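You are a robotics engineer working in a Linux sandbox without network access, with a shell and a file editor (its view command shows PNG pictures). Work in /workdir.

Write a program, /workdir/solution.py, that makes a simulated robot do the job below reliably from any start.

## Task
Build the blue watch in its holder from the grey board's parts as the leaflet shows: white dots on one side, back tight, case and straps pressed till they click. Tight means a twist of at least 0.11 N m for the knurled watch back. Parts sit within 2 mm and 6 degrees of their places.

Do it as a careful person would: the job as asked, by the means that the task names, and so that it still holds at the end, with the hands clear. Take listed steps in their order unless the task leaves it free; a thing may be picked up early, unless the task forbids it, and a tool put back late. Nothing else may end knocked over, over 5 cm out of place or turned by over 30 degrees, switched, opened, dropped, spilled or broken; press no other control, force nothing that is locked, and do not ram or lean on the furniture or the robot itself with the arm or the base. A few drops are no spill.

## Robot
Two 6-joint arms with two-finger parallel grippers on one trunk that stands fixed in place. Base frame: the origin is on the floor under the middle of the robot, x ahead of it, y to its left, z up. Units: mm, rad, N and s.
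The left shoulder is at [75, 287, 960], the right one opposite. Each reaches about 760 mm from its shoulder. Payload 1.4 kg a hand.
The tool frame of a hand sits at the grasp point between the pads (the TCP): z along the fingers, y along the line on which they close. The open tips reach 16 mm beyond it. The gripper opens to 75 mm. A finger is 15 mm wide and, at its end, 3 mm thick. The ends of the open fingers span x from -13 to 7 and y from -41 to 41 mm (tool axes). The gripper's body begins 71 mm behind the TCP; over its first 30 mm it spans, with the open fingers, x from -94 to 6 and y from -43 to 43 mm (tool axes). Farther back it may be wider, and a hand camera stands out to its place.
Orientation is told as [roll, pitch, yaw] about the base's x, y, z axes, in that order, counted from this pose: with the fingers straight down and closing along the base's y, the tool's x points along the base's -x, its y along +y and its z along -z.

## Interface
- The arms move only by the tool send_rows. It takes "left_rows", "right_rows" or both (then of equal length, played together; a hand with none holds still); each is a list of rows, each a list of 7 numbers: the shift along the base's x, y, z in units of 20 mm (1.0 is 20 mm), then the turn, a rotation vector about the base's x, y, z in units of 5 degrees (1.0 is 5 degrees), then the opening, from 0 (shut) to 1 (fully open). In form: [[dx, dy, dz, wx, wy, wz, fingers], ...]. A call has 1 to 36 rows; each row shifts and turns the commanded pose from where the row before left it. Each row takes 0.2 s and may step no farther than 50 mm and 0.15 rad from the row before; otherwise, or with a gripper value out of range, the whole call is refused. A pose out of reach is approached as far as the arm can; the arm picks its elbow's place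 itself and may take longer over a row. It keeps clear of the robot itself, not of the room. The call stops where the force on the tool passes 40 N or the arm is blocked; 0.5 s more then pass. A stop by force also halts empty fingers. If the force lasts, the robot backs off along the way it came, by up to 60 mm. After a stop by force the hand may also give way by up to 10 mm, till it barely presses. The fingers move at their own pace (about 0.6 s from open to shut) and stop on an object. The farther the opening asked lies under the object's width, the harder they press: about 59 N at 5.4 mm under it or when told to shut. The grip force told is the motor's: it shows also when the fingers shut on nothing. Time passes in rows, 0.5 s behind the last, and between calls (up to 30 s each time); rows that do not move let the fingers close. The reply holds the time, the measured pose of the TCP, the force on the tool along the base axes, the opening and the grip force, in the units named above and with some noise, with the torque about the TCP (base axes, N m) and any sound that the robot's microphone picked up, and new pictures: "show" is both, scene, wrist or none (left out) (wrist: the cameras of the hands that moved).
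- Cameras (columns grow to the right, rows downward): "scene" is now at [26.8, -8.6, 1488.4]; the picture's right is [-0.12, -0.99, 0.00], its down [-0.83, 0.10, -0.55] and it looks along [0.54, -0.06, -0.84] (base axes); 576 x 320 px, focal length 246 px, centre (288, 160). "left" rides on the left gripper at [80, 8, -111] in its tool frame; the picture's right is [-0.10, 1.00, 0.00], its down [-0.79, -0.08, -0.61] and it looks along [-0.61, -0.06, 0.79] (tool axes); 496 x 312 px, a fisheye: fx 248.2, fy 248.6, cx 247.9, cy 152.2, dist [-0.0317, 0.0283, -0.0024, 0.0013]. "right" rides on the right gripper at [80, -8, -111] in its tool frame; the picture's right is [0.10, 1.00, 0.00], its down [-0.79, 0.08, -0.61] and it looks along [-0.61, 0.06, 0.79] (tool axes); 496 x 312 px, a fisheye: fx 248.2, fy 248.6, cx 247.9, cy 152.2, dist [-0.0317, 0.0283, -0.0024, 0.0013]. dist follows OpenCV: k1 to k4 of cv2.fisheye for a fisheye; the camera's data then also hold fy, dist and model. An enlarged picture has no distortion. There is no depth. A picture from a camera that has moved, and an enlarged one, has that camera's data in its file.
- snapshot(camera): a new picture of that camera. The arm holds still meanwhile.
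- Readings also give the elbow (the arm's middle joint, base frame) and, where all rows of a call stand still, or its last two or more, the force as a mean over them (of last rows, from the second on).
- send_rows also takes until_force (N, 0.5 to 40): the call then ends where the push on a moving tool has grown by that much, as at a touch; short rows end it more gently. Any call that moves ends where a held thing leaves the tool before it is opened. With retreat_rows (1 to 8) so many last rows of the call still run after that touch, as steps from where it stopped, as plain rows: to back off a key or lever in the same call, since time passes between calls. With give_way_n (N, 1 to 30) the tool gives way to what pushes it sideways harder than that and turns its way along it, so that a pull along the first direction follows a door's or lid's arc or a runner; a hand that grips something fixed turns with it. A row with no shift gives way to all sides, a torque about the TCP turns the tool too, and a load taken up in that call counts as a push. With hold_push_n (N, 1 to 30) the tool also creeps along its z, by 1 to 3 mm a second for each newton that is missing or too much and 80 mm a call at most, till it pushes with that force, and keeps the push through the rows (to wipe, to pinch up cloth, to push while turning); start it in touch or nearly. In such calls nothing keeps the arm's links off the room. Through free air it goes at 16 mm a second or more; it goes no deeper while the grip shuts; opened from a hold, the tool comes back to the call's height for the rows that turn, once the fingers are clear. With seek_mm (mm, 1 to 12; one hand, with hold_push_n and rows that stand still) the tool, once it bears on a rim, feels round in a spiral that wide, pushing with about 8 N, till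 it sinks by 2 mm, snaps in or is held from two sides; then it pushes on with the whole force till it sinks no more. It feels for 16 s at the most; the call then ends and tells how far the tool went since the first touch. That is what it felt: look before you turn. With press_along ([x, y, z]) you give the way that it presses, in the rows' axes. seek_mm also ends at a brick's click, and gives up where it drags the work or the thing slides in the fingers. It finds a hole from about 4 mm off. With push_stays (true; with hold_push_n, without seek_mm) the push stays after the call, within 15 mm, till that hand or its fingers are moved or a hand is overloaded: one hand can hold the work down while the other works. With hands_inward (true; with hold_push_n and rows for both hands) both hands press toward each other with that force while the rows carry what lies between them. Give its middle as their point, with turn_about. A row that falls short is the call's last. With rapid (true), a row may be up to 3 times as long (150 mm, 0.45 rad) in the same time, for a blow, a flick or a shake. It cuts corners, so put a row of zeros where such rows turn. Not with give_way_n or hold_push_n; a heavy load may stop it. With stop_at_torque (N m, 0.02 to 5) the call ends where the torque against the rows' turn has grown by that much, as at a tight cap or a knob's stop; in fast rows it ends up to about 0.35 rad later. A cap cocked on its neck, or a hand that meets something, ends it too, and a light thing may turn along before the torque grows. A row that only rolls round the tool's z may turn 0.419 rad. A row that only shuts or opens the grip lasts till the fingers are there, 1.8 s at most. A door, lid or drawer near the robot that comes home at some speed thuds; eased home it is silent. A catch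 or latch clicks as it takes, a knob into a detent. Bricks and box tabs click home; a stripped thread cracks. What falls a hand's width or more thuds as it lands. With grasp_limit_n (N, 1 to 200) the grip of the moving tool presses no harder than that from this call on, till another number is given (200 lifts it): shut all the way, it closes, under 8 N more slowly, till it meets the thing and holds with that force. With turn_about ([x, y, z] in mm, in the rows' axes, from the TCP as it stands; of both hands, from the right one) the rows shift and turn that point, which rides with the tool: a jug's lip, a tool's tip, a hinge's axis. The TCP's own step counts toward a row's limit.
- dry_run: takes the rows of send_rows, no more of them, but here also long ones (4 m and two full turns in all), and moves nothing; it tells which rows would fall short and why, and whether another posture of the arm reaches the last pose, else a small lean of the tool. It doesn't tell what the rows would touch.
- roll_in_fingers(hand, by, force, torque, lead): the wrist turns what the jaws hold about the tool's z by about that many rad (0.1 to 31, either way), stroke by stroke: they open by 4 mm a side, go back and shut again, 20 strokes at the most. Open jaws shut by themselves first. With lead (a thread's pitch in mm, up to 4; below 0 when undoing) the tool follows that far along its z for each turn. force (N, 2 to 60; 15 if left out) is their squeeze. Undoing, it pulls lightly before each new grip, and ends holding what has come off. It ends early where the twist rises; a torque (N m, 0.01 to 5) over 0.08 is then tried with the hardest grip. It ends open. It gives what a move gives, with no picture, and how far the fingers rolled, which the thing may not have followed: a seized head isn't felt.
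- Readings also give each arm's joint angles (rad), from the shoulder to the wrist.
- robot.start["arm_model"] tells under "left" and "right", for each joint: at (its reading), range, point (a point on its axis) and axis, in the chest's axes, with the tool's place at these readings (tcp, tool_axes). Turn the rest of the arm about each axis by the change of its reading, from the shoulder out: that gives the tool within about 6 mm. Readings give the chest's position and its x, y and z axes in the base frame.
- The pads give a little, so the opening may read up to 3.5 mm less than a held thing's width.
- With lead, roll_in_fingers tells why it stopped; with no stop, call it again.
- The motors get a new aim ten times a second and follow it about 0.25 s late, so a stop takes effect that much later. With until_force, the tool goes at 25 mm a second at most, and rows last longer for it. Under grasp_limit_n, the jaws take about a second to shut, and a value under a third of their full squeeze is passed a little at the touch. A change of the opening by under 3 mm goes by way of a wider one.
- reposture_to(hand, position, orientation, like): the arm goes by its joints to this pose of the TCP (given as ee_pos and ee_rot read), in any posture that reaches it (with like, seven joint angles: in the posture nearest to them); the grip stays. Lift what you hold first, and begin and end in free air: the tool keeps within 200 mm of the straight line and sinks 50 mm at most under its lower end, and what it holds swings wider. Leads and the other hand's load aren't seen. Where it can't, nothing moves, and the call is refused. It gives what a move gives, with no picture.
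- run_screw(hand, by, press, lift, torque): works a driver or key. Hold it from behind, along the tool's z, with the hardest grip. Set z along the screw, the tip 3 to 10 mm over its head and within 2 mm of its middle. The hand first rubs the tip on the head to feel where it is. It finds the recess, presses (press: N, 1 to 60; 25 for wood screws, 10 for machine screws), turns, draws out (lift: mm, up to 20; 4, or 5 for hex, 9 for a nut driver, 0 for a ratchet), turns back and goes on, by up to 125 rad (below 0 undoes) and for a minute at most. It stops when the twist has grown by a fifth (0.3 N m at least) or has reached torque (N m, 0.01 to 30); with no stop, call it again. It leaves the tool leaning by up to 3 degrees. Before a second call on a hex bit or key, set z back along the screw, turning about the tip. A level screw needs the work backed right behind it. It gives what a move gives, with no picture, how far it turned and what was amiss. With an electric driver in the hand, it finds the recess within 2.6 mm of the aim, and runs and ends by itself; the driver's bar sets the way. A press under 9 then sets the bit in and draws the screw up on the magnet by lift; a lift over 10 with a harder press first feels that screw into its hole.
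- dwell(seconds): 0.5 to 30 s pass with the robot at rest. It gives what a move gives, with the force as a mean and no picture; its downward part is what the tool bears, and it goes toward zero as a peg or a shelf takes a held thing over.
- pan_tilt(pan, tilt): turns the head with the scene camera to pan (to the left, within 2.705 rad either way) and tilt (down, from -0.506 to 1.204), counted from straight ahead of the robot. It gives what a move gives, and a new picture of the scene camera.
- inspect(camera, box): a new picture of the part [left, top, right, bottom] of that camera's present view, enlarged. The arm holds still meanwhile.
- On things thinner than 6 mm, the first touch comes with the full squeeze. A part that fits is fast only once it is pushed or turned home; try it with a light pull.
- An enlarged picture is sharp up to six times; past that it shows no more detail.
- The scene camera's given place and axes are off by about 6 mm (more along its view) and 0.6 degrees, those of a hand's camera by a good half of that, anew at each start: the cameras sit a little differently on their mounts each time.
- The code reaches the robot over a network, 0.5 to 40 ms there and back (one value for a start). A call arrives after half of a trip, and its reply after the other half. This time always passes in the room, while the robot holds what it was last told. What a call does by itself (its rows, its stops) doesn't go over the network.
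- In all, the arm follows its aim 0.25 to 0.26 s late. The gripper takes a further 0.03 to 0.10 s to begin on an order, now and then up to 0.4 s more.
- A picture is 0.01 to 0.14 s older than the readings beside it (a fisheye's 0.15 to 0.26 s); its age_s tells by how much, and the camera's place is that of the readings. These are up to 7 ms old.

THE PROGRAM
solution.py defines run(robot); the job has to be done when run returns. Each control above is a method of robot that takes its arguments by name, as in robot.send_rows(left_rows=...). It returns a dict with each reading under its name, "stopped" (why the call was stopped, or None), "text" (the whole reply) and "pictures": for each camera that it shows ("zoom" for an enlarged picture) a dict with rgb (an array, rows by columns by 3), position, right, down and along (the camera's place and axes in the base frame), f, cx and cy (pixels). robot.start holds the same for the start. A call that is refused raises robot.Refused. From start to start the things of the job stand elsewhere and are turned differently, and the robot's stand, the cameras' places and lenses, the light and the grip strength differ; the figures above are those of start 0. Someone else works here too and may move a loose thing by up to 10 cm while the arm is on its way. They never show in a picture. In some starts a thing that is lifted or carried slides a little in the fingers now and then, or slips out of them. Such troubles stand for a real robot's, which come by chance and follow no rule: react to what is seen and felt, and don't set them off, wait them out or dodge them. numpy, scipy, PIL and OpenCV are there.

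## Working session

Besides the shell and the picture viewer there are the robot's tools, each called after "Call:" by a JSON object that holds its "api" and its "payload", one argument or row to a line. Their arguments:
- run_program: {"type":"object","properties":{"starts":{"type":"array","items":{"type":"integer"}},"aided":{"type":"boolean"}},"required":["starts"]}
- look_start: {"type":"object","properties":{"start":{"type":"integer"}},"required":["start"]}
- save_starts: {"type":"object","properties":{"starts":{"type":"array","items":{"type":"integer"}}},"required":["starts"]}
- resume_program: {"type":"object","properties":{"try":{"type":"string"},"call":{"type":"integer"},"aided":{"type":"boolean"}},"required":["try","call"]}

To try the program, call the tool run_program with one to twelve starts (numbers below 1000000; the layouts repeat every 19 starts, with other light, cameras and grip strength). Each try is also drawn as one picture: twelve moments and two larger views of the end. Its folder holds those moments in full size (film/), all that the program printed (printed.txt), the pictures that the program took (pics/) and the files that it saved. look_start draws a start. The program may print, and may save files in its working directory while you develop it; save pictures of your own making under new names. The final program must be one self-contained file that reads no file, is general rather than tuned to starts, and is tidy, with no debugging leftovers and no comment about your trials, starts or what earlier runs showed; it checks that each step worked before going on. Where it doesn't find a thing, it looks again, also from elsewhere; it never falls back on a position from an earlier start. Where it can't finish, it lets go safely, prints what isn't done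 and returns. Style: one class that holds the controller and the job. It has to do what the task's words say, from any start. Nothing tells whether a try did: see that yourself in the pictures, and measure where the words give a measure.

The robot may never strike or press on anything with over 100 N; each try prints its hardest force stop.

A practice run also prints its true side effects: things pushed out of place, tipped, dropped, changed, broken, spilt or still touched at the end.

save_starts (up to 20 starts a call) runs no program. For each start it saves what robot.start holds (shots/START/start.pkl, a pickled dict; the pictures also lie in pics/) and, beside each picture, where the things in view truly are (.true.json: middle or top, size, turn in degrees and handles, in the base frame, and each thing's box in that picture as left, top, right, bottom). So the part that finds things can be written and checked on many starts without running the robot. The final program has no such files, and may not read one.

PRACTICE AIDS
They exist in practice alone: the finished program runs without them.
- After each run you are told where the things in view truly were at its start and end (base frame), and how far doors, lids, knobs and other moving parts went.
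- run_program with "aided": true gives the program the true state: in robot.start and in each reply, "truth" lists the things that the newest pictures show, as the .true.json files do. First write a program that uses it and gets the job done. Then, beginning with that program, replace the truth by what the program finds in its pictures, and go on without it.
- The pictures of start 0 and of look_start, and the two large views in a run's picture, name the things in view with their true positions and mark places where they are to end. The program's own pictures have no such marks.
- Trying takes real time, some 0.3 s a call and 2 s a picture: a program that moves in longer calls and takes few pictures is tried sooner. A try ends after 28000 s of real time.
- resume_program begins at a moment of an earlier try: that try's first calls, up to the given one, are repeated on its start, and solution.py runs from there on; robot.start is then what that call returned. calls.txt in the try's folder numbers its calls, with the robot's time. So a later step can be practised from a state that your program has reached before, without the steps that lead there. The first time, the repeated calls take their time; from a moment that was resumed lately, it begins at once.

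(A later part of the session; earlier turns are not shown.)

```bash
cd /workdir && sed -n 1,420p src/d_job.py
```

```text
# ----------------------------------------------------------------------------------- the job

def part(kind, width, tips, home, seat, entry, play, proud=0.0, press=None, grip=0.0, middle=0.0, turns=range(0, 360, 15)):
    """How a part is handled.

    kind: whether it 'lies' in the open, is 'sunk' in the case, 'clicks' or 'screws' home.
    width: between the fingers. tips: height of the fingertips over its underside. home: its rest
    on the board. seat: its pose in the holder. entry: the height over the seat at which it, or
    the fingers, meet the watch. play: how far off it may be let go. proud: how high it stands
    till it is pressed or screwed home. press: the height, the opening and the angles at which the
    fingertips press it. grip, middle: where along its y the left and the right hand take it. turns: the
    angles from which it can be taken.
    """
    return SimpleNamespace(kind=kind, width=width, tips=tips, home=home and pose((*home, 14)), seat=seat, entry=entry,
                           play=play, proud=proud, press=press, grip=grip, middle=middle, turns=turns)


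STRAP = dict(entry=4.7, play=0.35, proud=1.4, press=(4.4, 13.0, [-90]), grip=-2.5, turns=(90, 270))
PARTS = {
    'bezel': part('lies', 42, 1.0, (55.5, 85), pose((0, 0, 13.44)), entry=3.5, play=0.8),
    'case': part('clicks', 40.3, 6.5, None, pose((0, 0, 15.15)), entry=3.8, play=0.5, proud=1.7, press=(11.9, 35.0, [-90]),
                 turns=[a + b for a in (90, 270) for b in range(-40, 41, 10)]),
    'display': part('sunk', 35, 1.5, (55.5, -85), pose((0, 0, 16.1)), entry=10.6, play=0.45, press=(8.2, 17.0, [-10, -30])),
    'ring': part('sunk', 35, 2.0, (-11.5, 85), pose((0, 0, 20.25)), entry=6.3, play=0.6, press=(4.2, 28.5, [-90])),
    'back': part('screws', 41.8, 2.8, (-11.5, 10), pose((0, 0, 24.71)), entry=2.3, play=0.4, proud=1.1),
    'buckle strap': part('clicks', 20, 0.8, (-12, -40), pose((0, -32.07, 21.15)), middle=-34, **STRAP),
    'holed strap': part('clicks', 20, 0.8, (-62, 20), pose((0, 32.07, 21.15), 180), middle=-45, **STRAP),
}
TWIST, PITCH = 0.2, 0.75            # N m asked for the back, and its thread's mm a turn
HANDS = {'left': 'holder', 'right': 'board'}                            # what each arm takes its bearings from
PARKED = {'left': pose((260, 500, 980), 0, -10) @ DOWN, 'right': pose((220, -530, 980), -40, -10) @ DOWN}
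TABLE = 780.0
FEET = {'holder': 1.7, 'board': 0.0}                                    # heights of their frames over the table
TABLE_IN_FRONT = 90.0               # from the holder's middle to the table's edge
CARRY_HEIGHT = TABLE + 80           # of the TCP: clear of all that lies about, yet so low that a slip does no harm
RESERVE = 8.0                       # an arm that is nearer to its full stretch follows badly
FULL_OPENING, SPARE = 75.0, 11.0    # the widest opening, and how much wider than a part the fingers go
TOUCH, HARDEST_PRESS = 7.0, 28.0    # N; the first is more than the joints' friction shows
DIRECT = 6.0                        # the cost of a grasp under which the left hand takes a part itself
SWING = np.array([0.05, 0.06, 0.1, 0.1, 0.1, 0.12])                     # how far each joint turns in one row
STICTION = np.array([0.004, 0.009, 0.006, 0.006, 0.006, 0.005])         # how far each joint may trail its command
JOINT_SCATTER = np.array([0.004, 0.002, 0.002, 0.0015, 0.0015, 0.002])  # the first joint also has play
LYING_FLAT = (10, 10, 0.3, 0.2, 0.2, 10)
HAND_BODY = np.vstack([lattice([-94, -44, 6], [-43, 0, 43], [-71, -101]), lattice([60, 105], [-25, 25], [-90, -130])])


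def hand_points(width):
    """Points on the fingers, the gripper's body and its camera."""
    tips = np.vstack([FINGER_SECTIONS[0] + share * (FINGER_SECTIONS[1] - FINGER_SECTIONS[0]) for share in (0, 0.25, 0.5, 1)])
    return np.vstack([*on_fingers(np.vstack([tips, (tips[:2] + tips[2:4]) / 2]), width), HAND_BODY])


def grasp(name, along, turn, lean):
    """The tool's pose on a part. It leans about the line on which the fingers close, one corner lowest."""
    contact = np.clip(0.6 - lean / 4, -3.5, 4.8)
    low_corner = max((6 - contact) * -np.sin(np.radians(lean)), (contact + 4.8) * np.sin(np.radians(lean)))
    return pose((0, along, PARTS[name].tips + low_corner), turn, lean) @ DOWN @ pose((-contact, 0, -16))


def best_change(miss, slopes):
    """The joint change that takes a miss under 1 most surely, given that a joint which moves at all jumps."""
    best = np.inf, None
    for used in lattice(*[(0, 1)] * 6)[1:]:
        change = np.linalg.lstsq(slopes * used, miss, rcond=None)[0] * used
        scatter = used * (JOINT_SCATTER ** 2 + np.maximum(0.004 - np.abs(change), 0) ** 2)
        left = norm(miss - slopes @ change)
        best = min(best, (left ** 2 + scatter @ (slopes ** 2).sum(0) + 1000 * (left > 0.9), change), key=lambda found: found[0])
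    return best[1]


class WatchBuilder:
    """The controller of both arms and the job that they do."""

    def __init__(self, robot):
        self.robot, self.reply = robot, robot.start
        self.errors = {hand: NO_ERROR for hand in HANDS}            # how each tool stands off its readings
        self.mounts = {hand: inv(self.reading(hand)) @ camera_pose(robot.start['pictures'][hand]) for hand in HANDS}
        self.leads = {hand: np.zeros(6) for hand in HANDS}          # commanded joint angles minus read ones
        self.openings = {hand: FULL_OPENING for hand in HANDS}
        self.scene_picture = robot.start['pictures']['scene']
        self.edge = None                                            # x of the table's front edge
        self.places = {}                                            # poses of the things that lie about
        self.built = []                                             # the parts put into the holder
        self.case_shift = np.eye(4)                                 # how the case lies off its seat
        self.held = None                                            # the hand, its part and that part's pose in it
        self.clicked = False                                        # whether the newest part was heard to click

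    # ---- moving

    def call(self, control, **arguments):
        reply = getattr(self.robot, control)(**arguments)
        self.clicked |= any(word in str(reply.get('heard')) for word in ('snap', 'click'))
        if control != 'inspect':
            self.reply = reply
        return reply

    def reading(self, hand):
        """The tool's pose as read. The joint angles tell its turn more finely than its own reading does."""
        side, angles = 1 if hand == 'right' else -1, np.delete(self.reply[hand + '_joint angles'], 2)
        tool = forward(hand, (angles - (0, 0, 0, 0, np.pi / 2, 0)) * (side, 1, 1, 1, -side, -side))
        tool[:3, 3] = self.reply[hand + '_ee_pos']
        return tool

    def joints(self, hand):
        return inverse(hand, self.reading(hand))[0]

    def joints_for(self, hand, tool):
        return inverse(hand, tool, self.errors[hand], RESERVE)[0]

    def tool(self, hand, q=None):
        """The tool's true pose as reckoned, now or at other joint angles."""
        return forward(hand, self.joints(hand) if q is None else q, self.errors[hand])

    def push(self, hand):
        """The force with which the tool bears down."""
        return self.reply[hand + '_wrist_force'][2]

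    def correct(self, hand, change):
        """Takes up that the tool truly stands off its reckoned pose by a change."""
        q, true = self.joints(hand), change @ self.tool(hand)
        self.errors[hand] = least_squares(lambda error: difference(true, forward(hand, q, error)), self.errors[hand], method='lm').x

    def send(self, hand, steps):
        """Sends steps (shifts and rotation vectors) as rows, and raises if they fail or the held part is lost."""
        rows = [[*(step[:3] / 20), *(np.degrees(step[3:]) / 5), self.openings[hand] / FULL_OPENING] for step in steps]
        for first in range(0, len(rows), 36):
            self.call('send_rows', show='none', **{hand + '_rows': np.array(rows[first:first + 36]).tolist()})
            if self.held and self.held.hand == hand and self.reply[hand + '_width'] < PARTS[self.held.name].width - 8:
                name, self.held = self.held.name, None
                raise RuntimeError(f'the {name} slipped out of the {hand} hand')
            if self.reply['stopped']:
                raise RuntimeError(f'the {hand} arm was {self.reply["stopped"]}')

    def follow(self, hand, path, pace=25.0, still=2):
        """Moves through joint angles. The command keeps the lead over the arm that it has now."""
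        steps, last = [], forward(hand, self.joints(hand))
        for q in path:
            goal = forward(hand, q)
            step = difference(goal, last)
            count = int(max(norm(step[:3]) / pace, norm(step[3:]) / 0.13)) + 1
            steps, last = steps + [step / count] * count, goal
        self.send(hand, steps + [np.zeros(6)] * still)
        self.leads[hand] = np.clip(self.leads[hand] + path[-1] - self.joints(hand), -STICTION, STICTION)

    def move(self, hand, goal, pace=25.0, still=2):
        self.follow(hand, [self.joints_for(hand, goal)], pace, still)

    def rise(self, hand, height):
        """Goes straight up till the TCP is at least at a height."""
        start = self.tool(hand)
        for _ in range(4):
            if self.tool(hand)[2, 3] > height - 4:
                return
            self.move(hand, raised(start, height - start[2, 3]), pace=12, still=1)

    def travel(self, hand, goal):
        """Rises clear of the things, swings over by the joints and sinks to the goal."""
        self.rise(hand, CARRY_HEIGHT)
        q0, q1 = self.joints(hand), self.joints_for(hand, raised(goal, max(CARRY_HEIGHT - goal[2, 3], 0)))
        start, above = self.tool(hand), self.tool(hand, q1)
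        path = []
        for share in np.linspace(0, 1, int((np.abs(q1 - q0) / SWING).max()) + 2)[1:]:
            between = self.tool(hand, q0 + share * (q1 - q0))
            lowest = start[2, 3] + share * (above[2, 3] - start[2, 3])
            path.append(self.joints_for(hand, self.clear_of_leaflet(raised(between, max(lowest - between[2, 3], 0)))))
        self.follow(hand, path + [q1])
        self.settle(hand, above, 3, 4)
        if above[2, 3] > goal[2, 3] + 1:
            self.settle(hand, goal, 2.5, 2.5)

    def clear_of_leaflet(self, tool):
        """A pose drawn back toward the robot as far as keeps the hand well away from the standing leaflet."""
        if 'leaflet' not in self.places:
            return tool
        points = apply(inv(self.places['leaflet']) @ tool, hand_points(FULL_OPENING))
        beside = np.maximum(np.abs(points[:, 1]) - SHAPES['leaflet'].high[1] - 35, 0)
        return pose((-1.2 * max((65 - points[:, 2] - 2.5 * beside).max(), 0), 0, 0)) @ tool

    def settle(self, hand, goal, sideways, upright, degrees=1.5, point=(0, 0, 16), above=0.0, tries=25):
        """Corrects the command until a point of the tool rests within the tolerances of its goal.

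        The joints stick and then jump, so each step moves only those that promise a gain. With a
        height above, the point stops that much short, on the arc by which the shoulder alone
        would bring it down to the goal.
        """
        at = pose(point)
        scale = 1 / np.r_[sideways, sideways, upright, np.radians(degrees) * np.ones(3)]
        for count in range(tries + 1):
            q = self.joints(hand)
            now = self.tool(hand) @ at
            slopes = np.array([difference(self.tool(hand, q + step) @ at, now) * 1000 for step in np.eye(6) / 1000]).T
            miss = difference(goal @ at, now)
            if above:
                arc = slopes[:, 1] / slopes[2, 1] - np.eye(6)[2]
                miss, slopes = miss - arc * miss[2] + np.eye(6)[2] * above, slopes - np.outer(arc, slopes[2])
            miss, slopes = miss * scale, slopes * scale[:, None]
            there = max(norm(miss[:2]), abs(miss[2]), norm(miss[3:])) < 1
            if there or count == tries:
                return there
            if self.push(hand) > TOUCH:
                self.move(hand, raised(self.tool(hand), self.push(hand)), still=1)
                return False
            change = best_change(miss, slopes)
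            if np.abs(change).max() > 0.06:
                change = self.joints_for(hand, raised(goal, above)) - q
            way, lead = np.sign(change), self.leads[hand]
            slack = np.maximum(0.6 * STICTION - way * lead, 0)
            self.follow(hand, [q + way * (slack + np.maximum(np.abs(change) - 0.003, 0.0015))], pace=8, still=1)

    def turn_shoulder(self, angle):
        """Lowers the left hand by its shoulder alone, which leaves the other joints stuck where they are."""
        self.follow('left', [self.joints('left') + np.eye(6)[1] * angle], still=1)

    def ease_off(self):
        """Takes a press back by the shoulder alone, till the left hand has come clear."""
        height = self.tool('left')[2, 3]
        for _ in range(12):
            if self.tool('left')[2, 3] > height + 3:
                break
            self.turn_shoulder(-0.025)

    def set_fingers(self, hand, opening):
        self.openings[hand] = opening
        self.send(hand, [np.zeros(6)] * 3)

    def park(self, hand):
        if norm(self.tool(hand)[:3, 3] - PARKED[hand][:3, 3]) > 30:
            self.rise(hand, CARRY_HEIGHT + 40)
            self.travel(hand, PARKED[hand])

    # ---- looking

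    def scene_view(self, centre, width):
        """The scene camera's enlarged picture, so many of its pixels wide, around a point."""
        whole = self.scene_picture
        size = np.array(whole['rgb'].shape[1::-1])
        x, y, z = apply(inv(camera_pose(whole)), np.array([centre], float))[0]
        extent = size * width / size[0]
        corner = np.clip(np.array([whole['cx'], whole['cy']]) + whole['f'] * np.array([x, y]) / z - extent / 2, 0, size - extent)
        picture = self.call('inspect', camera='scene', box=np.r_[corner, corner + extent].tolist())['pictures']['zoom']
        return make_view(picture, camera_pose(picture), 15)

    def hand_view(self, hand, centre, radius, masked=True):
        """A hand camera's enlarged picture of a ball around a point."""
        whole, tool = self.robot.start['pictures'][hand], self.tool(hand)
        camera = tool @ self.mounts[hand]
        size = np.array(whole['rgb'].shape[1::-1])
        ray = apply(inv(camera), np.array([centre], float))[0]
        aside = ray[:2] / norm(ray[:2]) * np.arctan2(norm(ray[:2]), ray[2])
        extent = np.clip(2 * whole['f'] * np.arctan(radius / norm(ray)), size[0] / 6, size[1])
        corner = np.clip(np.array([whole['cx'], whole['cy']]) + whole['f'] * aside - extent / 2, 0, size - extent)
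        picture = self.call('inspect', camera=hand, box=np.r_[corner, corner + extent].tolist())['pictures']['zoom']
        view = make_view(picture, camera, 5)
        if masked:
            mask_fingers(view, tool, self.reply[hand + '_width'])
        return view

    def seat(self, name):
        """Where a part belongs: the bezel and the case in the holder, the others on the case as it lies."""
        return self.places['holder'] @ (np.eye(4) if name == 'bezel' else self.case_shift) @ PARTS[name].seat

    def things(self, without=()):
        """The shapes and poses of all that lies on the table or in the holder."""
        poses = {**self.places, **{name: self.seat(name) for name in self.built}}
        return [(SHAPES[name], where) for name, where in poses.items() if name not in without]

    def hiding(self, where, *names):
        """The parts, other than the named ones, that may hide a thing at a pose."""
        others = [(thing, place) for thing, place in self.things((*names, 'board', 'leaflet', 'holder'))
                  if norm(place[:2, 3] - where[:2, 3]) < 150]
        if self.held and self.held.name not in names:
            others.append((SHAPES[self.held.name], self.tool(self.held.hand) @ self.held.pose))
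        return others

    def survey(self):
        """Finds the holder, the board and the leaflet with the scene camera."""
        for hand in HANDS:
            self.park(hand)
        for pan, tilt, width in ((0, 1.05, 330), (0, 0.95, 420), (0.4, 1.0, 420), (-0.4, 1.0, 420)):
            self.scene_picture = self.call('pan_tilt', pan=pan, tilt=tilt)['pictures']['scene']
            centre = apply(pose(yaw=np.degrees(pan)), np.array([[520, 0, TABLE]]))[0]
            views = [self.scene_view(centre, width)]
            found = {}
            for name, foot in FEET.items():
                guesses = [pose(centre + (0, 0, foot), yaw) for yaw in range(0, 360, 6)]
                rough = levelled(search(views, SHAPES[name], guesses, (200, 400), LYING_FLAT, tries=4)[0])
                close = [self.scene_view(rough[:3, 3], SHAPES[name].high[0] + 80)]
                found[name] = better(*(search(close, SHAPES[name], [rough @ pose(yaw=yaw)], 6, LYING_FLAT, tries=1)
                                       for yaw in (0, 180)))
            if min(score for _, score in found.values()) > 1.4:
                self.places.update({name: levelled(where) for name, (where, _) in found.items()})
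                holder = self.places['holder'][:3, 3]
                guesses = [pose(holder + (90, 90, 0), yaw, -54) for yaw in spread(24, 4)]
                self.places['leaflet'] = search(views, SHAPES['leaflet'], guesses, (100, 200), (10, 10, 0.3, 2, 2, 10))[0]
                self.edge = self.edge or holder[0] - TABLE_IN_FRONT
                return
        raise RuntimeError('the holder and the board are not to be seen')

    def ground(self, place):
        """The height of what lies under a place: the table, the board or the holder's plate."""
        for name in FEET:
            plate, (x, y, _) = SHAPES[name].solids[0], apply(inv(self.places[name]), np.array([place], float))[0]
            if abs(x) < plate.high[0] and abs(y) < plate.high[1]:
                return TABLE + FEET[name] + plate.high[2]
        return TABLE

    def register(self, hand, name, view, reach, turn=0):
        """Corrects an arm's reckoned pose by its camera's view of the holder or the board; tells if it saw it."""
        known = self.places[name]
        leans = spread(turn / 2, 4) if turn > 6 else [0]
        guesses = [known @ pose((0, 0, z), yaw, pitch, roll)
                   for z in spread(reach / 4, 5) for yaw in spread(turn, 2.5) for pitch in leans for roll in leans]
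        where, score = search([view], SHAPES[name], guesses, reach, (reach,) * 3 + (turn + 1,) * 3, self.hiding(known), 2 + int(turn / 2))
        if score > 1.3:
            self.correct(hand, known @ inv(where))
            view.camera = known @ inv(where) @ view.camera
        return score > 1.3

    def overlook(self, hand):
        """Brings a hand's camera high over the holder or the board."""
        centre = self.places[HANDS[hand]][:3, 3]
        yaw = -60 if hand == 'left' else np.degrees(np.arctan2(*(centre - ARM_BASE[hand])[1::-1]))
        self.travel(hand, pose(centre + (0, 0, 120), yaw) @ pose((-45, 0, 0), pitch=-20) @ DOWN)

    def calibrate(self, hand):
        """Learns where a hand's camera sits against its fingers, and where the arm truly is."""
        self.errors[hand], self.openings[hand] = NO_ERROR, 45.0
        self.overlook(hand)
        for aside in (30, -60, 30):
            tool = self.tool(hand)
            view = self.hand_view(hand, apply(tool, np.array([[0, 0, 2]]))[0], 42, masked=False)
            shift, score = finger_shift(view, tool, self.reply[hand + '_width'])
            if score > 0.55:
                self.mounts[hand] = pose(shift) @ self.mounts[hand]
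                break
            self.travel(hand, pose((0, aside, 0)) @ tool)
        else:
            raise RuntimeError(f'the {hand} fingers are not to be seen')
        for turn in (5, 9, 12):
            if self.register(hand, HANDS[hand], self.hand_view(hand, self.places[HANDS[hand]][:3, 3], 190), 40, turn):
                return self.park(hand)
        raise RuntimeError(f'the {hand} camera does not find the {HANDS[hand]}')

    def table_views(self):
        """Pictures of the table with their middles: first from the scene camera, then from each hand."""
        board = self.places['board'][:3, 3]
        for aside in (0, 300, -250):
            yield self.scene_view(board + (0, aside, 0), 192), board + (0, aside, 0)
        for hand, name in HANDS.items():
            self.overlook(hand)
            view = self.hand_view(hand, self.places[name][:3, 3], 250)
            self.park(hand)
            yield view, np.r_[board[0], self.places[name][1, 3], TABLE]

    def spot_on_rests(self):
        """Notes the parts that lie on their rests on the board, and forgets where the others were."""
        views = [self.scene_view(self.places['board'][:3, 3], 192)]
        for name, spec in PARTS.items():
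            self.places.pop(name, None)
            if spec.home is not None and name not in self.built:
                where, score = search(views, SHAPES[name], [self.places['board'] @ spec.home], 8, LYING_FLAT, tries=1)
                if score > 1.1:
                    self.places[name] = levelled(where)

    def spot(self, name):
        """Looks for a part anywhere on the table in front of the board's far edge."""
        thing, best = SHAPES[name], (None, 0.0)
        for view, middle in self.table_views():
            guesses = [pose(middle + (-10, 0, 3), yaw) for yaw in (range(0, 360, 10) if thing.turns else [0])]
            where, score = search([view], thing, guesses, (155, 290), LYING_FLAT, tries=5)
            ray = where[:3, 3] - view.camera[:3, 3]
            best = better(best, (pose(ray * (self.ground(where[:3, 3]) - where[2, 3]) / ray[2]) @ levelled(where), score))
            if score > 1.35:
                break
        if best[1] > 1.0:
            self.places[name] = best[0]

    def see(self, hand, name, reach):
        """Measures a lying part with a hand's camera. One that lies flat also tells the arm its height."""
        thing, known = SHAPES[name], self.places[name]
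        others = self.hiding(known, name)
        views = [self.hand_view(hand, apply(known, (thing.low + thing.high)[None] / 2)[0], thing.size / 2 + reach + 5)]
        yaws = spread(0.6 * reach, 5) if thing.turns else [0]
        guesses = [known @ pose((0, 0, z), yaw) for z in spread(reach / 3, 3) for yaw in yaws]
        where, score = search(views, thing, guesses, reach, (5, 5, 5, 3, 3, 5), others)
        if score < 1.65:
            guesses = [levelled(known) @ pose((0, 0, z), yaw, pitch, roll) for z in (-6, 0, 6) for yaw in yaws
                       for pitch in spread(12, 12) for roll in spread(12, 12)]
            where, score = better((where, score), search(views, thing, guesses, reach, (5, 5, 5, 8, 8, 5), others, 6))
        if score < 1.15:
            raise RuntimeError(f'the {name} is not where it was')
        if tilt_of(where) < 3.5:
            lift = pose((0, 0, known[2, 3] - where[2, 3]))
            self.correct(hand, lift)
            where = lift @ levelled(where)
        self.places[name] = where

    def see_held(self, view):
        """Measures the pose of the held part in the fingers; tells if it saw it."""
        thing, tool = SHAPES[self.held.name], self.tool(self.held.hand)
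        known = tool @ self.held.pose
        where, score = search([view], thing, [known], 2.5, (2, 2, 2, 2, 2, 2), tries=1)
        if score < 1.3:
            pivot = tool @ pose((0, 0, 14))
            guesses = [pivot @ pose((0, 0, z), pitch=lean) @ inv(pivot) @ known for z in spread(4, 2) for lean in spread(20, 5)]
            where, score = better((where, score), search([view], thing, guesses, 10, (3, 3, 3, 4, 4, 4)))
        if score > 0.9:
            self.held.pose = inv(tool) @ where
        return score > 0.9

    def see_watch(self, name, reach):
        """Looks at a part's seat, and measures the holder, the case in it and a held part in that one picture."""
        centre = (self.seat(name) + self.seat('case'))[:3, 3] / 2
        if self.held:
            centre[2] = (self.tool('left') @ self.held.pose)[2, 3] - 4
        view = self.hand_view('left', centre, 62)
        if not self.register('left', 'holder', view, reach):
            raise RuntimeError('the holder is not where it was')
        if self.held and not self.see_held(view):
```

```bash
cd /workdir && sed -n 420,711p src/d_job.py
```

```text
        if self.held and not self.see_held(view):
            raise RuntimeError(f'the {name} does not sit in the fingers as it should')
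        if 'case' in self.built and name != 'case':
            seat = inv(self.places['holder']) @ self.seat('case')
            seat = self.places['holder'] @ pose((*seat[:2, 3], PARTS['case'].seat[2, 3]), yaw_of(seat))
            shape_name, left_out = ('closed case', ('case', 'back')) if 'strap' in name else ('case', ('case',))
            where = fit([view], SHAPES[shape_name], seat, (0.7, 0.7, 0.2, 0.15, 0.15, 1), self.hiding(seat, *left_out))
            self.case_shift = inv(self.places['holder']) @ where @ inv(PARTS['case'].seat)
        return view

    # ---- planning

    def strain(self, hand, tools):
        """A cost for each tool pose that grows toward the end of the arm's reach and of the wrist's range."""
        cost = 0
        for height in (0, 30):
            q, spare = inverse(hand, raised(tools, height), self.errors[hand])
            room = (WRIST_LIMITS - np.abs(q[..., 3:])).min(-1)
            cost = np.maximum(cost, np.where((spare < RESERVE) | (room < 0.05), np.inf,
                                             6 * ramp(spare, 35, RESERVE) ** 2 + 4 * ramp(room, 0.3, 0.05) ** 2))
        return cost

    def clearance(self, points, without):
        """For each set of points, the least distance to the things."""
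        least = np.full(points.shape[:-2], np.inf)
        for thing, where in self.things(without):
            local = apply(inv(where), points)
            near = (np.maximum(thing.low - local, local - thing.high).max(-1) < 30).any(-1)
            least[near] = np.minimum(least[near], distance(thing.solids, local[near]).min(-1))
        return least

    def crowding(self, name, tools):
        """A cost for how near the open hand comes to other things on its way down to each pose."""
        points = apply(tools, hand_points(PARTS[name].width + SPARE)) + (0, 0, 3)
        return (30 * ramp(self.clearance(points, (name,)), 2, -3) + 2 * ramp(self.clearance(points + (0, 0, 8), (name,)), 9, 2)
                + 10 * ramp(self.clearance(points[:, -len(HAND_BODY):], ()), 25, 0))

    def at_seat(self, name, turns):
        """Poses of the left tool on a seated part, turned against the holder by some angles, and their costs."""
        ways = lattice(np.array(turns) - yaw_of(PARTS[name].seat), range(0, -26, -5))
        tools = np.array([grasp(name, PARTS[name].grip, *way) for way in ways])
        return tools, (ways[:, 1] / 20) ** 2 + self.strain('left', self.seat(name) @ tools)

    def grasps(self, hand, name):
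        """The ways in which a hand can hold a part, as poses of the tool on it, and their costs."""
        spec = PARTS[name]
        if hand == 'right':
            ways = lattice(spec.turns, range(-35, 26, 5))
            return np.array([grasp(name, spec.middle, *way) for way in ways]), (ways[:, 1] / 20) ** 2
        tools, cost = self.at_seat(name, [-90])
        turns = [0] if SHAPES[name].turns else spec.turns
        return np.vstack([pose(yaw=turn) @ tools for turn in turns]), np.tile(cost, len(turns))

    def relays(self, name):
        """Free poses for a part on the table, and what it costs to get it from each into the left hand."""
        rows = lattice(self.edge + np.array([22, 30, 45, 65, 90]), [self.places['board'][1, 3] - 210, *spread(180, 20)],
                       range(0, 360, 15))
        spots = np.array([pose((x, y, TABLE), yaw) for x, y, yaw in rows]) @ pose((0, -PARTS[name].middle, 0))
        outline = apply(spots, thinned(SHAPES[name].edges[:, :3], 80))
        room, brink = self.clearance(outline, (name,)), outline[..., 0].min(-1) - self.edge
        free = (room > 11) & (brink > 0)
        spots, cost = spots[free], (4 * ramp(room, 30, 11) ** 2 + 4 * ramp(brink, 20, 0) ** 2)[free]
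        tools, grasp_cost = self.grasps('left', name)
        direct = cost + (grasp_cost + self.strain('left', spots[:, None] @ tools)).min(1)
        tools, grasp_cost = self.grasps('right', name)
        strain = self.strain('right', spots[:, None] @ tools)
        regrasped = cost + 8 + (grasp_cost + strain + (strain + direct[:, None]).min(0)).min(1)
        return spots, np.minimum(np.minimum(direct, regrasped), cost + 60)

    def plan(self, hand, name):
        """The best grasp on a part where it lies, and its cost."""
        tools, cost = self.grasps(hand, name)
        cost = cost + self.strain(hand, self.places[name] @ tools) + self.crowding(name, self.places[name] @ tools)
        if hand == 'right' and cost.min() < np.inf:
            tools, cost = tools[cost < np.inf], cost[cost < np.inf]
            spots, onward = self.relays(name)
            cost += (onward[:, None] + self.strain(hand, spots[:, None] @ tools)).min(0)
        return tools[cost.argmin()], cost.min()

    # ---- handling

    def take(self, hand, name):
        """Grips a lying part and lifts it."""
        self.openings[hand] = PARTS[name].width + SPARE
        for height, reach in ((45, 25), (14, 8)):
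            tool, cost = self.plan(hand, name)
            if cost == np.inf:
                raise RuntimeError(f'the {hand} hand cannot get at the {name}')
            self.travel(hand, raised(self.places[name] @ tool, height))
            self.see(hand, name, reach)
        goal = self.places[name] @ tool
        self.settle(hand, raised(goal, 4), 1.2, 2)
        self.settle(hand, goal, 1.0, 0.8)
        self.set_fingers(hand, 0.0)
        if abs(self.reply[hand + '_width'] - PARTS[name].width + 1.5) > 3:
            self.set_fingers(hand, PARTS[name].width + SPARE)
            raise RuntimeError(f'the {hand} hand missed the {name}')
        where = inv(self.tool(hand)) @ self.places.pop(name)
        centred = pose((0, -where[1, 3], 0)) @ where
        if not SHAPES[name].turns:
            centred = centred @ pose(yaw=yaw_of(inv(centred) @ DOWN) + 90)
        self.held = SimpleNamespace(hand=hand, name=name, pose=centred)
        self.rise(hand, CARRY_HEIGHT)

    def let_go(self):
        hand, name, where = self.held.hand, self.held.name, self.tool(self.held.hand) @ self.held.pose
        self.held = None
        self.set_fingers(hand, PARTS[name].width + SPARE - 2)
        return where

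    def put_down(self):
        """Sets the held part on the table, feeling for it, and takes the hand out of the way."""
        hand, name = self.held.hand, self.held.name
        spots, cost = self.relays(name)
        tools = spots @ inv(self.held.pose)
        spot = spots[(cost + self.strain(hand, tools) + self.crowding(name, tools)).argmin()]
        self.travel(hand, raised(spot, 30) @ inv(self.held.pose))
        self.see_held(self.hand_view(hand, (self.tool(hand) @ self.held.pose)[:3, 3], SHAPES[name].size))
        self.settle(hand, raised(spot, 12) @ inv(self.held.pose), 2, 3)
        for _ in range(8):
            before = self.tool(hand)
            self.move(hand, raised(before, -5), pace=3, still=1)
            if before[2, 3] - self.tool(hand)[2, 3] < 2 and self.push(hand) > TOUCH / 2:
                break
        self.move(hand, raised(self.tool(hand), max(self.push(hand), 0)), still=1)
        where = self.let_go()
        self.places[name] = pose((*where[:2, 3], TABLE), yaw_of(where))
        self.park(hand)

    def fetch(self, name):
        """Gets a part into the left hand, by way of the right one where that is needed."""
        if name not in self.places:
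            raise RuntimeError(f'the {name} is not to be seen')
        for _ in range(3):
            cost = self.plan('left', name)[1]
            if cost < DIRECT or cost < self.plan('right', name)[1] + 8:
                break
            self.park('left')
            self.take('right', name)
            self.put_down()
        self.take('left', name)

    # ---- building

    def drop_in(self, name):
        """Brings the held part to rest just over what guides it into its seat, and lets it go."""
        spec = PARTS[name]
        degrees = np.array([2.3, 2.3, 1.8 if SHAPES[name].turns else 10])
        self.travel('left', raised(self.seat(name), spec.entry + 14) @ inv(self.held.pose))
        self.see_watch(name, 15)
        height = spec.entry + 2.3
        for count in range(14):
            limits = (0.8 * spec.play, 1.3, degrees) if count else (1.2, 1.5, 0.8)
            goal = raised(self.seat(name), height) @ inv(self.held.pose)
            if not self.settle('left', goal, *limits, self.held.pose[:3, 3], tries=12):
                height += 0.4
            self.see_watch(name, 5)
            miss = difference(self.tool('left') @ self.held.pose, self.seat(name))
            if norm(miss[:2]) < spec.play + 0.02 * count and miss[2] < height + 2.2 and norm(np.degrees(miss[3:]) / degrees) < 1.1:
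                self.let_go()
                self.built.append(name)
                self.clicked = False
                return
        raise RuntimeError(f'the {name} does not come to rest over its seat')

    def examine(self, name, degrees):
        """Looks from two sides at a part that was put in, and tells its pose and whether that is its seat."""
        thing, proud, views = SHAPES[name], PARTS[name].proud, []
        self.rise('left', CARRY_HEIGHT)
        self.openings['left'] = 65.0
        for yaw, back in ((-20, 35), (-90, 0)):
            over = self.places['holder'] @ pose(PARTS[name].seat[:3, 3] * (1, 0.5, 0) + (0, 0, 62), yaw)
            self.travel('left', over @ pose((-back, 0, 0), pitch=-5) @ DOWN)
            views.append(self.see_watch(name, 12))
        seat = self.seat(name)
        others = self.hiding(seat, name)
        seated, score = search(views, thing, [seat, raised(seat, proud)], 1.5, (1, 1, 1, 1, 1, 2), others, 1)
        guesses = [seat @ pose((0, 0, z), 0, pitch, roll) for z in (2, 5, 8) for pitch in spread(8, 8) for roll in spread(8, 8)]
        where, score = better((seated, score + 0.03), search(views, thing, guesses, 8, (2, 2, 2, 4, 4, 4), others))
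        if score < 1.15:
            self.built.remove(name)
            raise RuntimeError(f'the {name} is not to be seen in the holder')
        miss = difference(where, seat)
        right = norm(miss[:2]) < 1.9 and miss[2] < proud + 1.2 and norm(miss[3:5]) < 0.06 and abs(miss[5]) < np.radians(degrees)
        if right and name == 'case':
            self.case_shift = inv(self.places['holder']) @ pose((*where[:2, 3], seat[2, 3]), yaw_of(where)) @ inv(PARTS[name].seat)
        return where, right

    def press(self, name, height, force):
        """Presses with the fingertips on a part that stands so high over its seat, up to a force or a click."""
        spec = PARTS[name]
        top, self.openings['left'], turns = spec.press
        tools, cost = self.at_seat(name, turns)
        tool = raised(tools[cost.argmin()], top + height - spec.tips)
        self.travel('left', raised(self.seat(name) @ tool, 9))
        for _ in range(2):
            self.see_watch(name, 8)
            self.settle('left', self.seat(name) @ tool, 0.6, 2, above=4)
        for _ in range(28):
            if self.clicked or self.push('left') > force:
                break
            self.turn_shoulder(0.008)

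    def nudge(self, name, where):
        """Presses lightly on a part that lies askew in the case, turns it true and rubs it toward its low side."""
        miss, downhill = difference(where, self.seat(name)), where[:2, 2]
        self.press(name, miss[2] + 10 * norm(downhill), TOUCH - 1)
        centre = pose(where[:3, 3])
        change = pose((*np.clip(60 * downhill, -7, 7), 0), -np.degrees(miss[5]))
        self.move('left', centre @ change @ inv(centre) @ self.tool('left'), pace=1)

    def screw(self):
        """Turns the back till the twist has risen to what is asked twice running, with a new aim in between."""
        stops = 0
        for count in range(12):
            tool = pose((0, 0, 3.4), -90) @ DOWN @ pose((0, 0, -16))
            self.openings['left'] = PARTS['back'].width + SPARE
            if not count:
                self.travel('left', raised(self.seat('back') @ tool, 10))
            self.settle('left', raised(self.seat('back') @ tool, 4), 2, 3)
            self.see_watch('back', 8)
            self.settle('left', self.seat('back') @ tool, 0.6, 0.8, 0.8)
            self.call('roll_in_fingers', hand='left', by=3.0, force=15, torque=TWIST, lead=PITCH)
            stops = stops + 1 if 'torque' in str(self.reply['stopped']) else 0
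            if stops == 2:
                return
        raise RuntimeError('the back does not get tight')

    def mount(self, name):
        """Does one step of the leaflet, going on from where an earlier attempt at it ended."""
        kind = PARTS[name].kind
        for count in range(6):
            if name not in self.built:
                self.fetch(name)
                self.drop_in(name)
            if kind == 'clicks' and self.clicked:
                return
            where, right = self.examine(name, 2.2 + 0.7 * count if kind == 'sunk' else 5)
            if right and kind == 'clicks':
                self.press(name, PARTS[name].proud, HARDEST_PRESS)
                self.ease_off()
            elif right:
                return self.screw() if kind == 'screws' else None
            elif kind == 'sunk' and norm((where - self.seat(name))[:2, 3]) < 6:
                self.nudge(name, where)
                self.ease_off()
            else:
                self.built.remove(name)
                self.places[name] = where
        raise RuntimeError(f'the {name} does not go home')

    def take_stock(self):
        """Frees the hands, and finds the things and the arms' true poses anew."""
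        self.survey()
        if self.held:
            self.put_down()
        for hand in HANDS:
            self.calibrate(hand)
        self.spot_on_rests()
        for name in PARTS:
            if name not in self.built and name not in self.places:
                self.spot(name)

    def withdraw(self):
        """Puts down what is still held and takes both hands away."""
        for _ in range(3):
            try:
                if self.held:
                    self.put_down()
                for hand in HANDS:
                    self.park(hand)
                return
            except (RuntimeError, self.robot.Refused) as mishap:
                print(f'While withdrawing, {mishap}.')

    def build(self):
        todo = list(PARTS)
        for _ in range(10):
            try:
                self.take_stock()
                while todo:
                    self.mount(todo[0])
                    todo.pop(0)
                break
            except (RuntimeError, self.robot.Refused) as mishap:
                print(f'Looking again, since {mishap}.')
        self.withdraw()
        print(f'Not done: {", ".join(todo)}.' if todo else 'The watch is built.')


def run(robot):
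    WatchBuilder(robot).build()
```

```bash
cd /workdir && cat src/a_geometry.py src/c_vision.py
```

```text
"""Builds the blue watch in its holder.

The scene camera finds the things roughly. The right hand brings each part to a spot that both
arms reach, and the left hand puts it into the holder. All fine work is steered by fitting the
known outlines of holder, parts and fingers to enlarged pictures of the hand cameras.
Lengths are in mm. Poses are 4 x 4 matrices; a thing's frame sits in the middle of its underside.
"""
from types import SimpleNamespace

import cv2
import numpy as np
from numpy.linalg import inv, norm
from scipy.optimize import least_squares
from scipy.spatial.transform import Rotation


# ---------------------------------------------------------------------------------- geometry

def pose(place=(0, 0, 0), yaw=0.0, pitch=0.0, roll=0.0):
    """A pose from a place and angles in degrees."""
    matrix = np.eye(4)
    matrix[:3, :3] = Rotation.from_euler('xyz', [roll, pitch, yaw], degrees=True).as_matrix()
    matrix[:3, 3] = place
    return matrix


def from_twist(twist):
    matrix = np.eye(4)
    matrix[:3, :3] = Rotation.from_rotvec(twist[3:]).as_matrix()
    matrix[:3, 3] = twist[:3]
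    return matrix


def difference(goal, start):
    """The shift and the rotation vector, in base axes, that lead from one pose to another."""
    turn = Rotation.from_matrix(goal[:3, :3] @ start[:3, :3].T).as_rotvec()
    return np.r_[goal[:3, 3] - start[:3, 3], turn]


def apply(matrix, points):
    return points @ np.swapaxes(matrix[..., :3, :3], -1, -2) + matrix[..., None, :3, 3]


def raised(matrix, height):
    return pose((0, 0, height)) @ matrix


def yaw_of(matrix):
    return np.degrees(np.arctan2(matrix[1, 0], matrix[0, 0]))


def tilt_of(matrix):
    return np.degrees(np.arccos(np.clip(matrix[2, 2], -1, 1)))


def levelled(matrix):
    return pose(matrix[:3, 3], yaw_of(matrix))


def lattice(*axes):
    return np.stack(np.meshgrid(*axes, indexing='ij'), -1).reshape(-1, len(axes)).astype(float)


def spread(reach, step):
    """Evenly spaced values from -reach to reach, zero among them."""
    count = int(round(reach / step))
    return np.arange(-count, count + 1) * step


# -------------------------------------------------------------------------------- kinematics

DOWN = pose(pitch=180)                      # the tool with its fingers straight down
ARM_BASE = {'left': np.array([60.0, 300, 960]), 'right': np.array([60.0, -300, 960])}
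SHOULDER, UPPER_ARM, FOREARM, ELBOW_BEND, WRIST = 20.0, 264.0, 252.2, 0.241, 74.0
WRIST_TO_TCP = np.array([44.0, 0, 166.4])
WRIST_LIMITS = np.array([1.536, 1.536, 2.059])

# How a tool stands off its readings: a shift, its lean about and across the arm's direction,
# and an offset of the last joint.
NO_ERROR = np.zeros(6)


def leant(hand, tools, lean):
    """Tool poses leant about their TCP, by angles about and across the direction in which the arm reaches."""
    ahead = (tools[..., :3, 3] - ARM_BASE[hand]) * (1, 1, 0)
    turns = (lean[0] * ahead + lean[1] * np.cross((0, 0, 1), ahead)) / norm(ahead, axis=-1, keepdims=True)
    tools = tools.copy()
    tools[..., :3, :3] = Rotation.from_rotvec(turns.reshape(-1, 3)).as_matrix().reshape(*turns.shape, 3) @ tools[..., :3, :3]
    return tools


def forward(hand, q, error=NO_ERROR):
    """The tool's pose for the joints (azimuth, shoulder, elbow, wrist pitch, roll and yaw)."""
    pitch, forearm = q[1] + q[2] + q[3] - np.pi, q[1] + q[2] - ELBOW_BEND
    out = SHOULDER + UPPER_ARM * np.sin(q[1]) + FOREARM * np.sin(forearm) - WRIST * np.sin(pitch)
    up = UPPER_ARM * np.cos(q[1]) + FOREARM * np.cos(forearm) - WRIST * np.cos(pitch)
    wrist = from_twist(np.r_[out, 0, up, Rotation.from_euler('YXZ', [pitch, q[4], q[5] + error[5]]).as_rotvec()])
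    tool = pose(ARM_BASE[hand], np.degrees(q[0])) @ wrist @ DOWN @ pose(WRIST_TO_TCP)
    return pose(error[:3]) @ leant(hand, tool, error[3:5])


def inverse(hand, tools, error=NO_ERROR, reserve=0.0):
    """The joints for one or many tool poses, and by how much the arm could stretch farther.

    The joints leave the arm at least a reserve to stretch, even if they then fall short.
    """
    tools = leant(hand, pose(-error[:3]) @ tools, -error[3:5])
    axes = tools[..., :3, :3]
    x, y, z = np.moveaxis(tools[..., :3, 3] - axes @ WRIST_TO_TCP - ARM_BASE[hand], -1, 0)
    azimuth = np.arctan2(y, x)
    cos, sin = np.cos(azimuth)[..., None], np.sin(azimuth)[..., None]
    axes = axes @ DOWN[:3, :3]
    ahead, across = cos * axes[..., 0, :] + sin * axes[..., 1, :], cos * axes[..., 1, :] - sin * axes[..., 0, :]
    pitch = np.arctan2(ahead[..., 2], axes[..., 2, 2])
    roll, yaw = -np.arcsin(across[..., 2]), np.arctan2(across[..., 0], across[..., 1])
    out, up = np.hypot(x, y) - SHOULDER + WRIST * np.sin(pitch), z + WRIST * np.cos(pitch)
    spare = UPPER_ARM + FOREARM - np.hypot(out, up)
    span = UPPER_ARM + FOREARM - np.maximum(spare, reserve)
    bend = np.arccos(np.clip((span ** 2 - UPPER_ARM ** 2 - FOREARM ** 2) / (2 * UPPER_ARM * FOREARM), -1, 1))
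    shoulder = np.arctan2(out, up) - np.arctan2(FOREARM * np.sin(bend), UPPER_ARM + FOREARM * np.cos(bend))
    elbow = bend + ELBOW_BEND
    q = np.stack([azimuth, shoulder, elbow, pitch + np.pi - shoulder - elbow, roll, yaw - error[5]], -1)
    return q, spare


# ------------------------------------------------------------------------------------ vision

def ramp(value, low, high):
    return np.clip((value - low) / (high - low), 0, 1)


def camera_pose(picture):
    matrix = np.eye(4)
    matrix[:3, :3] = Rotation.from_matrix(np.c_[picture['right'], picture['down'], picture['along']]).as_matrix()
    matrix[:3, 3] = picture['position']
    return matrix


def make_view(picture, camera, gloom):
    """An enlarged picture with the pose of its camera. Gloom is the brightness under which colours fade."""
    image = picture['rgb'].astype(np.float32)
    return SimpleNamespace(image=image, smooth=cv2.GaussianBlur(image, (0, 0), 0.7), camera=camera, f=picture['f'],
                           centre=np.array([picture['cx'], picture['cy']]) - 0.5,
                           clear=np.ones(image.shape[:2], np.uint8), gloom=gloom, maps={})


def project(view, points):
    """The pixels of points that are given in the camera's frame."""
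    return view.centre + view.f * points[..., :2] / np.maximum(points[..., 2:], 1)


def pixels_per_mm(view, where):
    return view.f / norm(where[:3, 3] - view.camera[:3, 3])


def colour_map(image, colour, gloom):
    """How well each pixel shows a colour, from 0 to 1."""
    r, g, b = cv2.split(image)
    top, bottom = np.maximum(np.maximum(r, g), b), np.minimum(np.minimum(r, g), b)
    if colour == 'blue':
        return ramp((b - r) / (b + r + gloom), 0.15, 0.35)
    if colour == 'orange':
        lit = ramp((r - g) / (r + g + 15), 0.18, 0.26) * ramp(r - g, 40, 70)
        return np.maximum(lit, ramp((r - g) / (r + g + gloom), 0.3, 0.38))
    if colour == 'yellow':
        depth, hue = (g - b) / (g + b + gloom), g / (r + 1)
        faint = ramp(depth, 0.1, 0.22) * ramp(hue, 0.68, 0.76) * ramp(g, 40, 80)
        return np.maximum(faint, ramp(depth, 0.42, 0.55) * ramp(hue, 0.5, 0.6))
    if colour == 'amber':
        return ramp((r - b) / (r + b + gloom), 0.2, 0.4) * ramp(g / (r + 1), 0.5, 0.6)
    if colour == 'pale':
        return ramp(bottom / (top + 1), 0.45, 0.6) * ramp(top / gloom, 3.3, 5.3)
    if colour == 'black':
        return 1 - ramp(top, 40, 70)
    return ramp(1 - top / (cv2.dilate(top, np.ones((7, 7))) + 1), 0.05, 0.3)


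def feature_map(view, kind, blur):
    """A colour map, or for 'edges' each pixel's edge direction as a vector of twice its angle."""
    blur = max(0.7, round(blur * 2) / 2)
    if (kind, blur) not in view.maps:
        if kind == 'edges':
            image = cv2.GaussianBlur(view.image, (0, 0), blur) * (blur / 8)
            gx, gy = cv2.Sobel(image, -1, 1, 0), cv2.Sobel(image, -1, 0, 1)
            xx, xy, yy = (gx * gx).sum(2), (gx * gy).sum(2), (gy * gy).sum(2)
            found = np.dstack([xx - yy, 2 * xy]) * (view.clear / (xx + yy + 0.6 * view.gloom))[..., None]
        else:
            found = cv2.GaussianBlur(colour_map(view.smooth, kind, view.gloom) * view.clear, (0, 0), blur)
        view.maps[kind, blur] = found
    return view.maps[kind, blur]


def unhidden(view, thing, where, points, others):
    """Which of a thing's points neither it nor the other things hide."""
    seen = ~shadowed(thing.solids, (inv(where) @ view.camera)[:3, 3], points, -0.08)
    for other, place in others:
        seen &= ~shadowed(other.solids, (inv(place) @ view.camera)[:3, 3], apply(inv(place) @ where, points), 0.3)
    return seen


def in_picture(view, pixels):
    height, width = view.clear.shape
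    column, row = np.round(pixels).astype(int).T
    inside = (column > 4) & (column < width - 5) & (row > 4) & (row < height - 5)
    return inside & (view.clear[np.clip(row, 0, height - 1), np.clip(column, 0, width - 1)] > 0)


def edge_pixels(view, to_camera, edges):
    """The pixels of edge points and the edges' normals there."""
    pixels = project(view, apply(to_camera, edges[:, :3]))
    way = project(view, apply(to_camera, edges[:, :3] + 0.1 * edges[:, 3:])) - pixels
    return pixels, way[:, ::-1] * (-1, 1) / (norm(way, axis=1, keepdims=True) + 1e-9)


def scan(view, thing, where, shifts, grain, others=()):
    """Scores a thing at a pose under many shifts: up to 1 for its edges and 1 for its colours.

    Under small shifts only the points in the picture count, otherwise all that face the camera.
    """
    to_camera = inv(view.camera) @ where
    moves = (shifts @ view.camera[:3, :3]).T.astype(np.float32)
    blur = 0.4 * grain * pixels_per_mm(view, where)

    def counted(points):
        seen = unhidden(view, thing, where, points, others)
        return seen & in_picture(view, project(view, apply(to_camera, points))) if shifts.max() < 16 else seen

    def sample(kind, points):
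        x, y, z = apply(to_camera, points).T.astype(np.float32)[:, :, None] + moves[:, None]
        z = np.float32(view.f) / np.maximum(z, 1)
        column, row = view.centre.astype(np.float32)
        return cv2.remap(feature_map(view, kind, blur), x * z + column, y * z + row, cv2.INTER_LINEAR)

    scores = np.zeros(len(shifts))
    edges = thing.edges[counted(thing.edges[:, :3])]
    edges = edges if len(shifts) == 1 else thinned(edges, 200 if len(shifts) < 3000 else 100)
    if len(edges) > 15:
        x, y = edge_pixels(view, to_camera, edges)[1].T.astype(np.float32)
        found = sample('edges', edges[:, :3])
        scores += ((x * x - y * y) @ found[..., 0] + 2 * x * y @ found[..., 1]) / len(edges)
    for weight, colour, points in thing.paints:
        points = points[counted(points)]
        if weight and len(points):
            scores += weight * sample(colour, points).mean(0)
    return scores


def nearest_edges(view, pixels, normals, window):
    """How far along each normal the likeliest edge lies, and a weight for its strength."""
    steps = np.arange(-window - 2.0, window + 3)
    profile = 0
    for aside in (-1.5, 0, 1.5):
        at = (pixels + aside * normals[:, ::-1] * (1, -1))[:, None] + steps[:, None] * normals[:, None]
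        profile += cv2.remap(view.smooth, at.astype(np.float32), None, cv2.INTER_LINEAR, borderMode=cv2.BORDER_REPLICATE)
    slope = norm(profile[:, 2:] - profile[:, :-2], axis=2) / 3
    before, peak, after, steps = slope[:, :-2], slope[:, 1:-1], slope[:, 2:], steps[2:-2]
    weight = ((peak >= before) & (peak > after) & (peak > 4)) * peak / (peak + 15)
    best = np.arange(len(pixels)), (weight * np.exp(-0.5 * (steps / (0.8 * window)) ** 2)).argmax(1)
    fraction = 0.5 * (before - after)[best] / np.minimum((before - 2 * peak + after)[best], -1e-6)
    return steps[best[1]] + np.clip(fraction, -0.5, 0.5), weight[best]


def edge_misses(view, where, edges, window):
    """A row for each edge point in the picture: how its pixel moves with the pose, its miss, strength and scale."""
    to_camera, window = inv(view.camera) @ where, max(2, int(window * pixels_per_mm(view, where)))
    pixels, normals = edge_pixels(view, to_camera, edges)
    seen = in_picture(view, pixels)
    if seen.sum() < 15:
        return np.zeros((0, 9))
    points, pixels, normals = edges[seen, :3], pixels[seen], normals[seen]
    slopes = np.stack([((project(view, apply(to_camera, points + step)) - pixels) * normals).sum(1) * 100
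                       for step in np.eye(3) / 100], 1)
    miss, strength = nearest_edges(view, pixels, normals, window)
    return np.c_[slopes, np.cross(points, slopes), miss, strength, np.full(len(miss), max(0.35 * window, 0.7))]


def fit(views, thing, where, doubt, others=(), windows=(1.5, 1.0, 0.6, 0.4, 0.3)):
    """Moves a pose onto the pictures' edges. Doubt is how far it may be off: 3 lengths, 3 angles in degrees."""
    prior = np.diag(1 / (np.array(doubt) * ([1] * 3 + [np.pi / 180] * 3)) ** 2)
    total = np.zeros(6)
    for window in windows:
        visible = [thing.edges[unhidden(view, thing, where, thing.edges[:, :3], others)] for view in views]
        for _ in range(2):
            rows = np.vstack([edge_misses(view, where, edges, window) for view, edges in zip(views, visible)])
            slopes, (miss, strength, scale), change = rows[:, :6], rows[:, 6:].T, np.zeros(6)
            for _ in range(6):
                weights = 0.5 * strength / (1 + ((miss - slopes @ change) / scale) ** 2) ** 2
                change = np.linalg.solve(slopes.T * weights @ slopes + prior, slopes.T * weights @ miss - prior @ total)
            where, total = where @ from_twist(change), total + change
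    return where


def agreement(views, thing, where, others=()):
    return np.mean([scan(view, thing, where, np.zeros((1, 3)), 0.5, others)[0] for view in views])


def better(*findings):
    return max(findings, key=lambda finding: finding[1])


def search(views, thing, guesses, reach, doubt, others=(), tries=3):
    """The best pose within reach of the guesses, which differ in turn or height, and its score."""
    reach = np.broadcast_to(reach, 2)
    grain = max(np.sqrt(reach.prod()) / 80, min(reach.min() / 20, thing.size / 25), 0.5 / pixels_per_mm(views[0], guesses[0]), 0.4)
    shifts = lattice(spread(reach[0], grain), spread(reach[1], grain), [0])
    if reach.min() > 40:
        nearby = SimpleNamespace(solids=[], edges=thing.edges[:0],
                                 paints=[(1, thing.paints[0][1], lattice(spread(18, 6), spread(18, 6), [4]))])
        shifts = shifts[scan(views[0], nearby, guesses[0], shifts, grain) > 0.03]
        if len(shifts) < 2:
            return guesses[0], 0.0
    scores = np.array([sum(scan(view, thing, guess, shifts, grain, others) for view in views) for guess in guesses])
    best = guesses[0], 0.0
    for _ in range(tries):
        index, shift = np.unravel_index(scores.argmax(), scores.shape)
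        where = pose(shifts[shift]) @ guesses[index]
        alike = [norm(guess[:3, :3] - where[:3, :3]) < 0.8 and abs(guess[2, 3] - where[2, 3]) < 1.9 for guess in guesses]
        scores[np.ix_(alike, norm(shifts - shifts[shift], axis=1) < thing.size / 8)] = -np.inf
        where = fit(views, thing, where, doubt, others, [w for w in (2.5 * grain, 1.5 * grain, grain) if w > 1.5])
        where = fit(views, thing, where, doubt, others)
        best = better(best, (where, agreement(views, thing, where, others)))
    return best


def finger_shift(view, tool, width):
    """By how much, in tool axes, the camera sits off its assumed place, and the share of outline found."""
    edges = np.vstack([along_lines(list(zip(line, line[1:])), 1.0) for line in on_fingers(FINGER_OUTLINE, width)])
    fingers = SimpleNamespace(solids=[], edges=edges, paints=[])
    shifts = lattice(*[spread(10.5, 0.75)] * 3) @ tool[:3, :3].T
    where = pose(shifts[scan(view, fingers, tool, shifts, 1.0).argmax()]) @ tool
    where = fit([view], fingers, where, (3, 3, 3, 0.01, 0.01, 0.01), windows=(1.0, 0.6, 0.4, 0.4))
    return (inv(where) @ tool)[:3, 3], agreement([view], fingers, where)


def mask_fingers(view, tool, width):
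    for sections in on_fingers(FINGER_SECTIONS, width):
        pixels = project(view, apply(inv(view.camera) @ tool, sections))
        for piece in (pixels[:2], pixels[1:]):
            cv2.fillConvexPoly(view.clear, cv2.convexHull(np.round(piece).reshape(-1, 2).astype(np.int32)), 0)
    view.clear = cv2.erode(view.clear, np.ones((7, 7), np.uint8))
```

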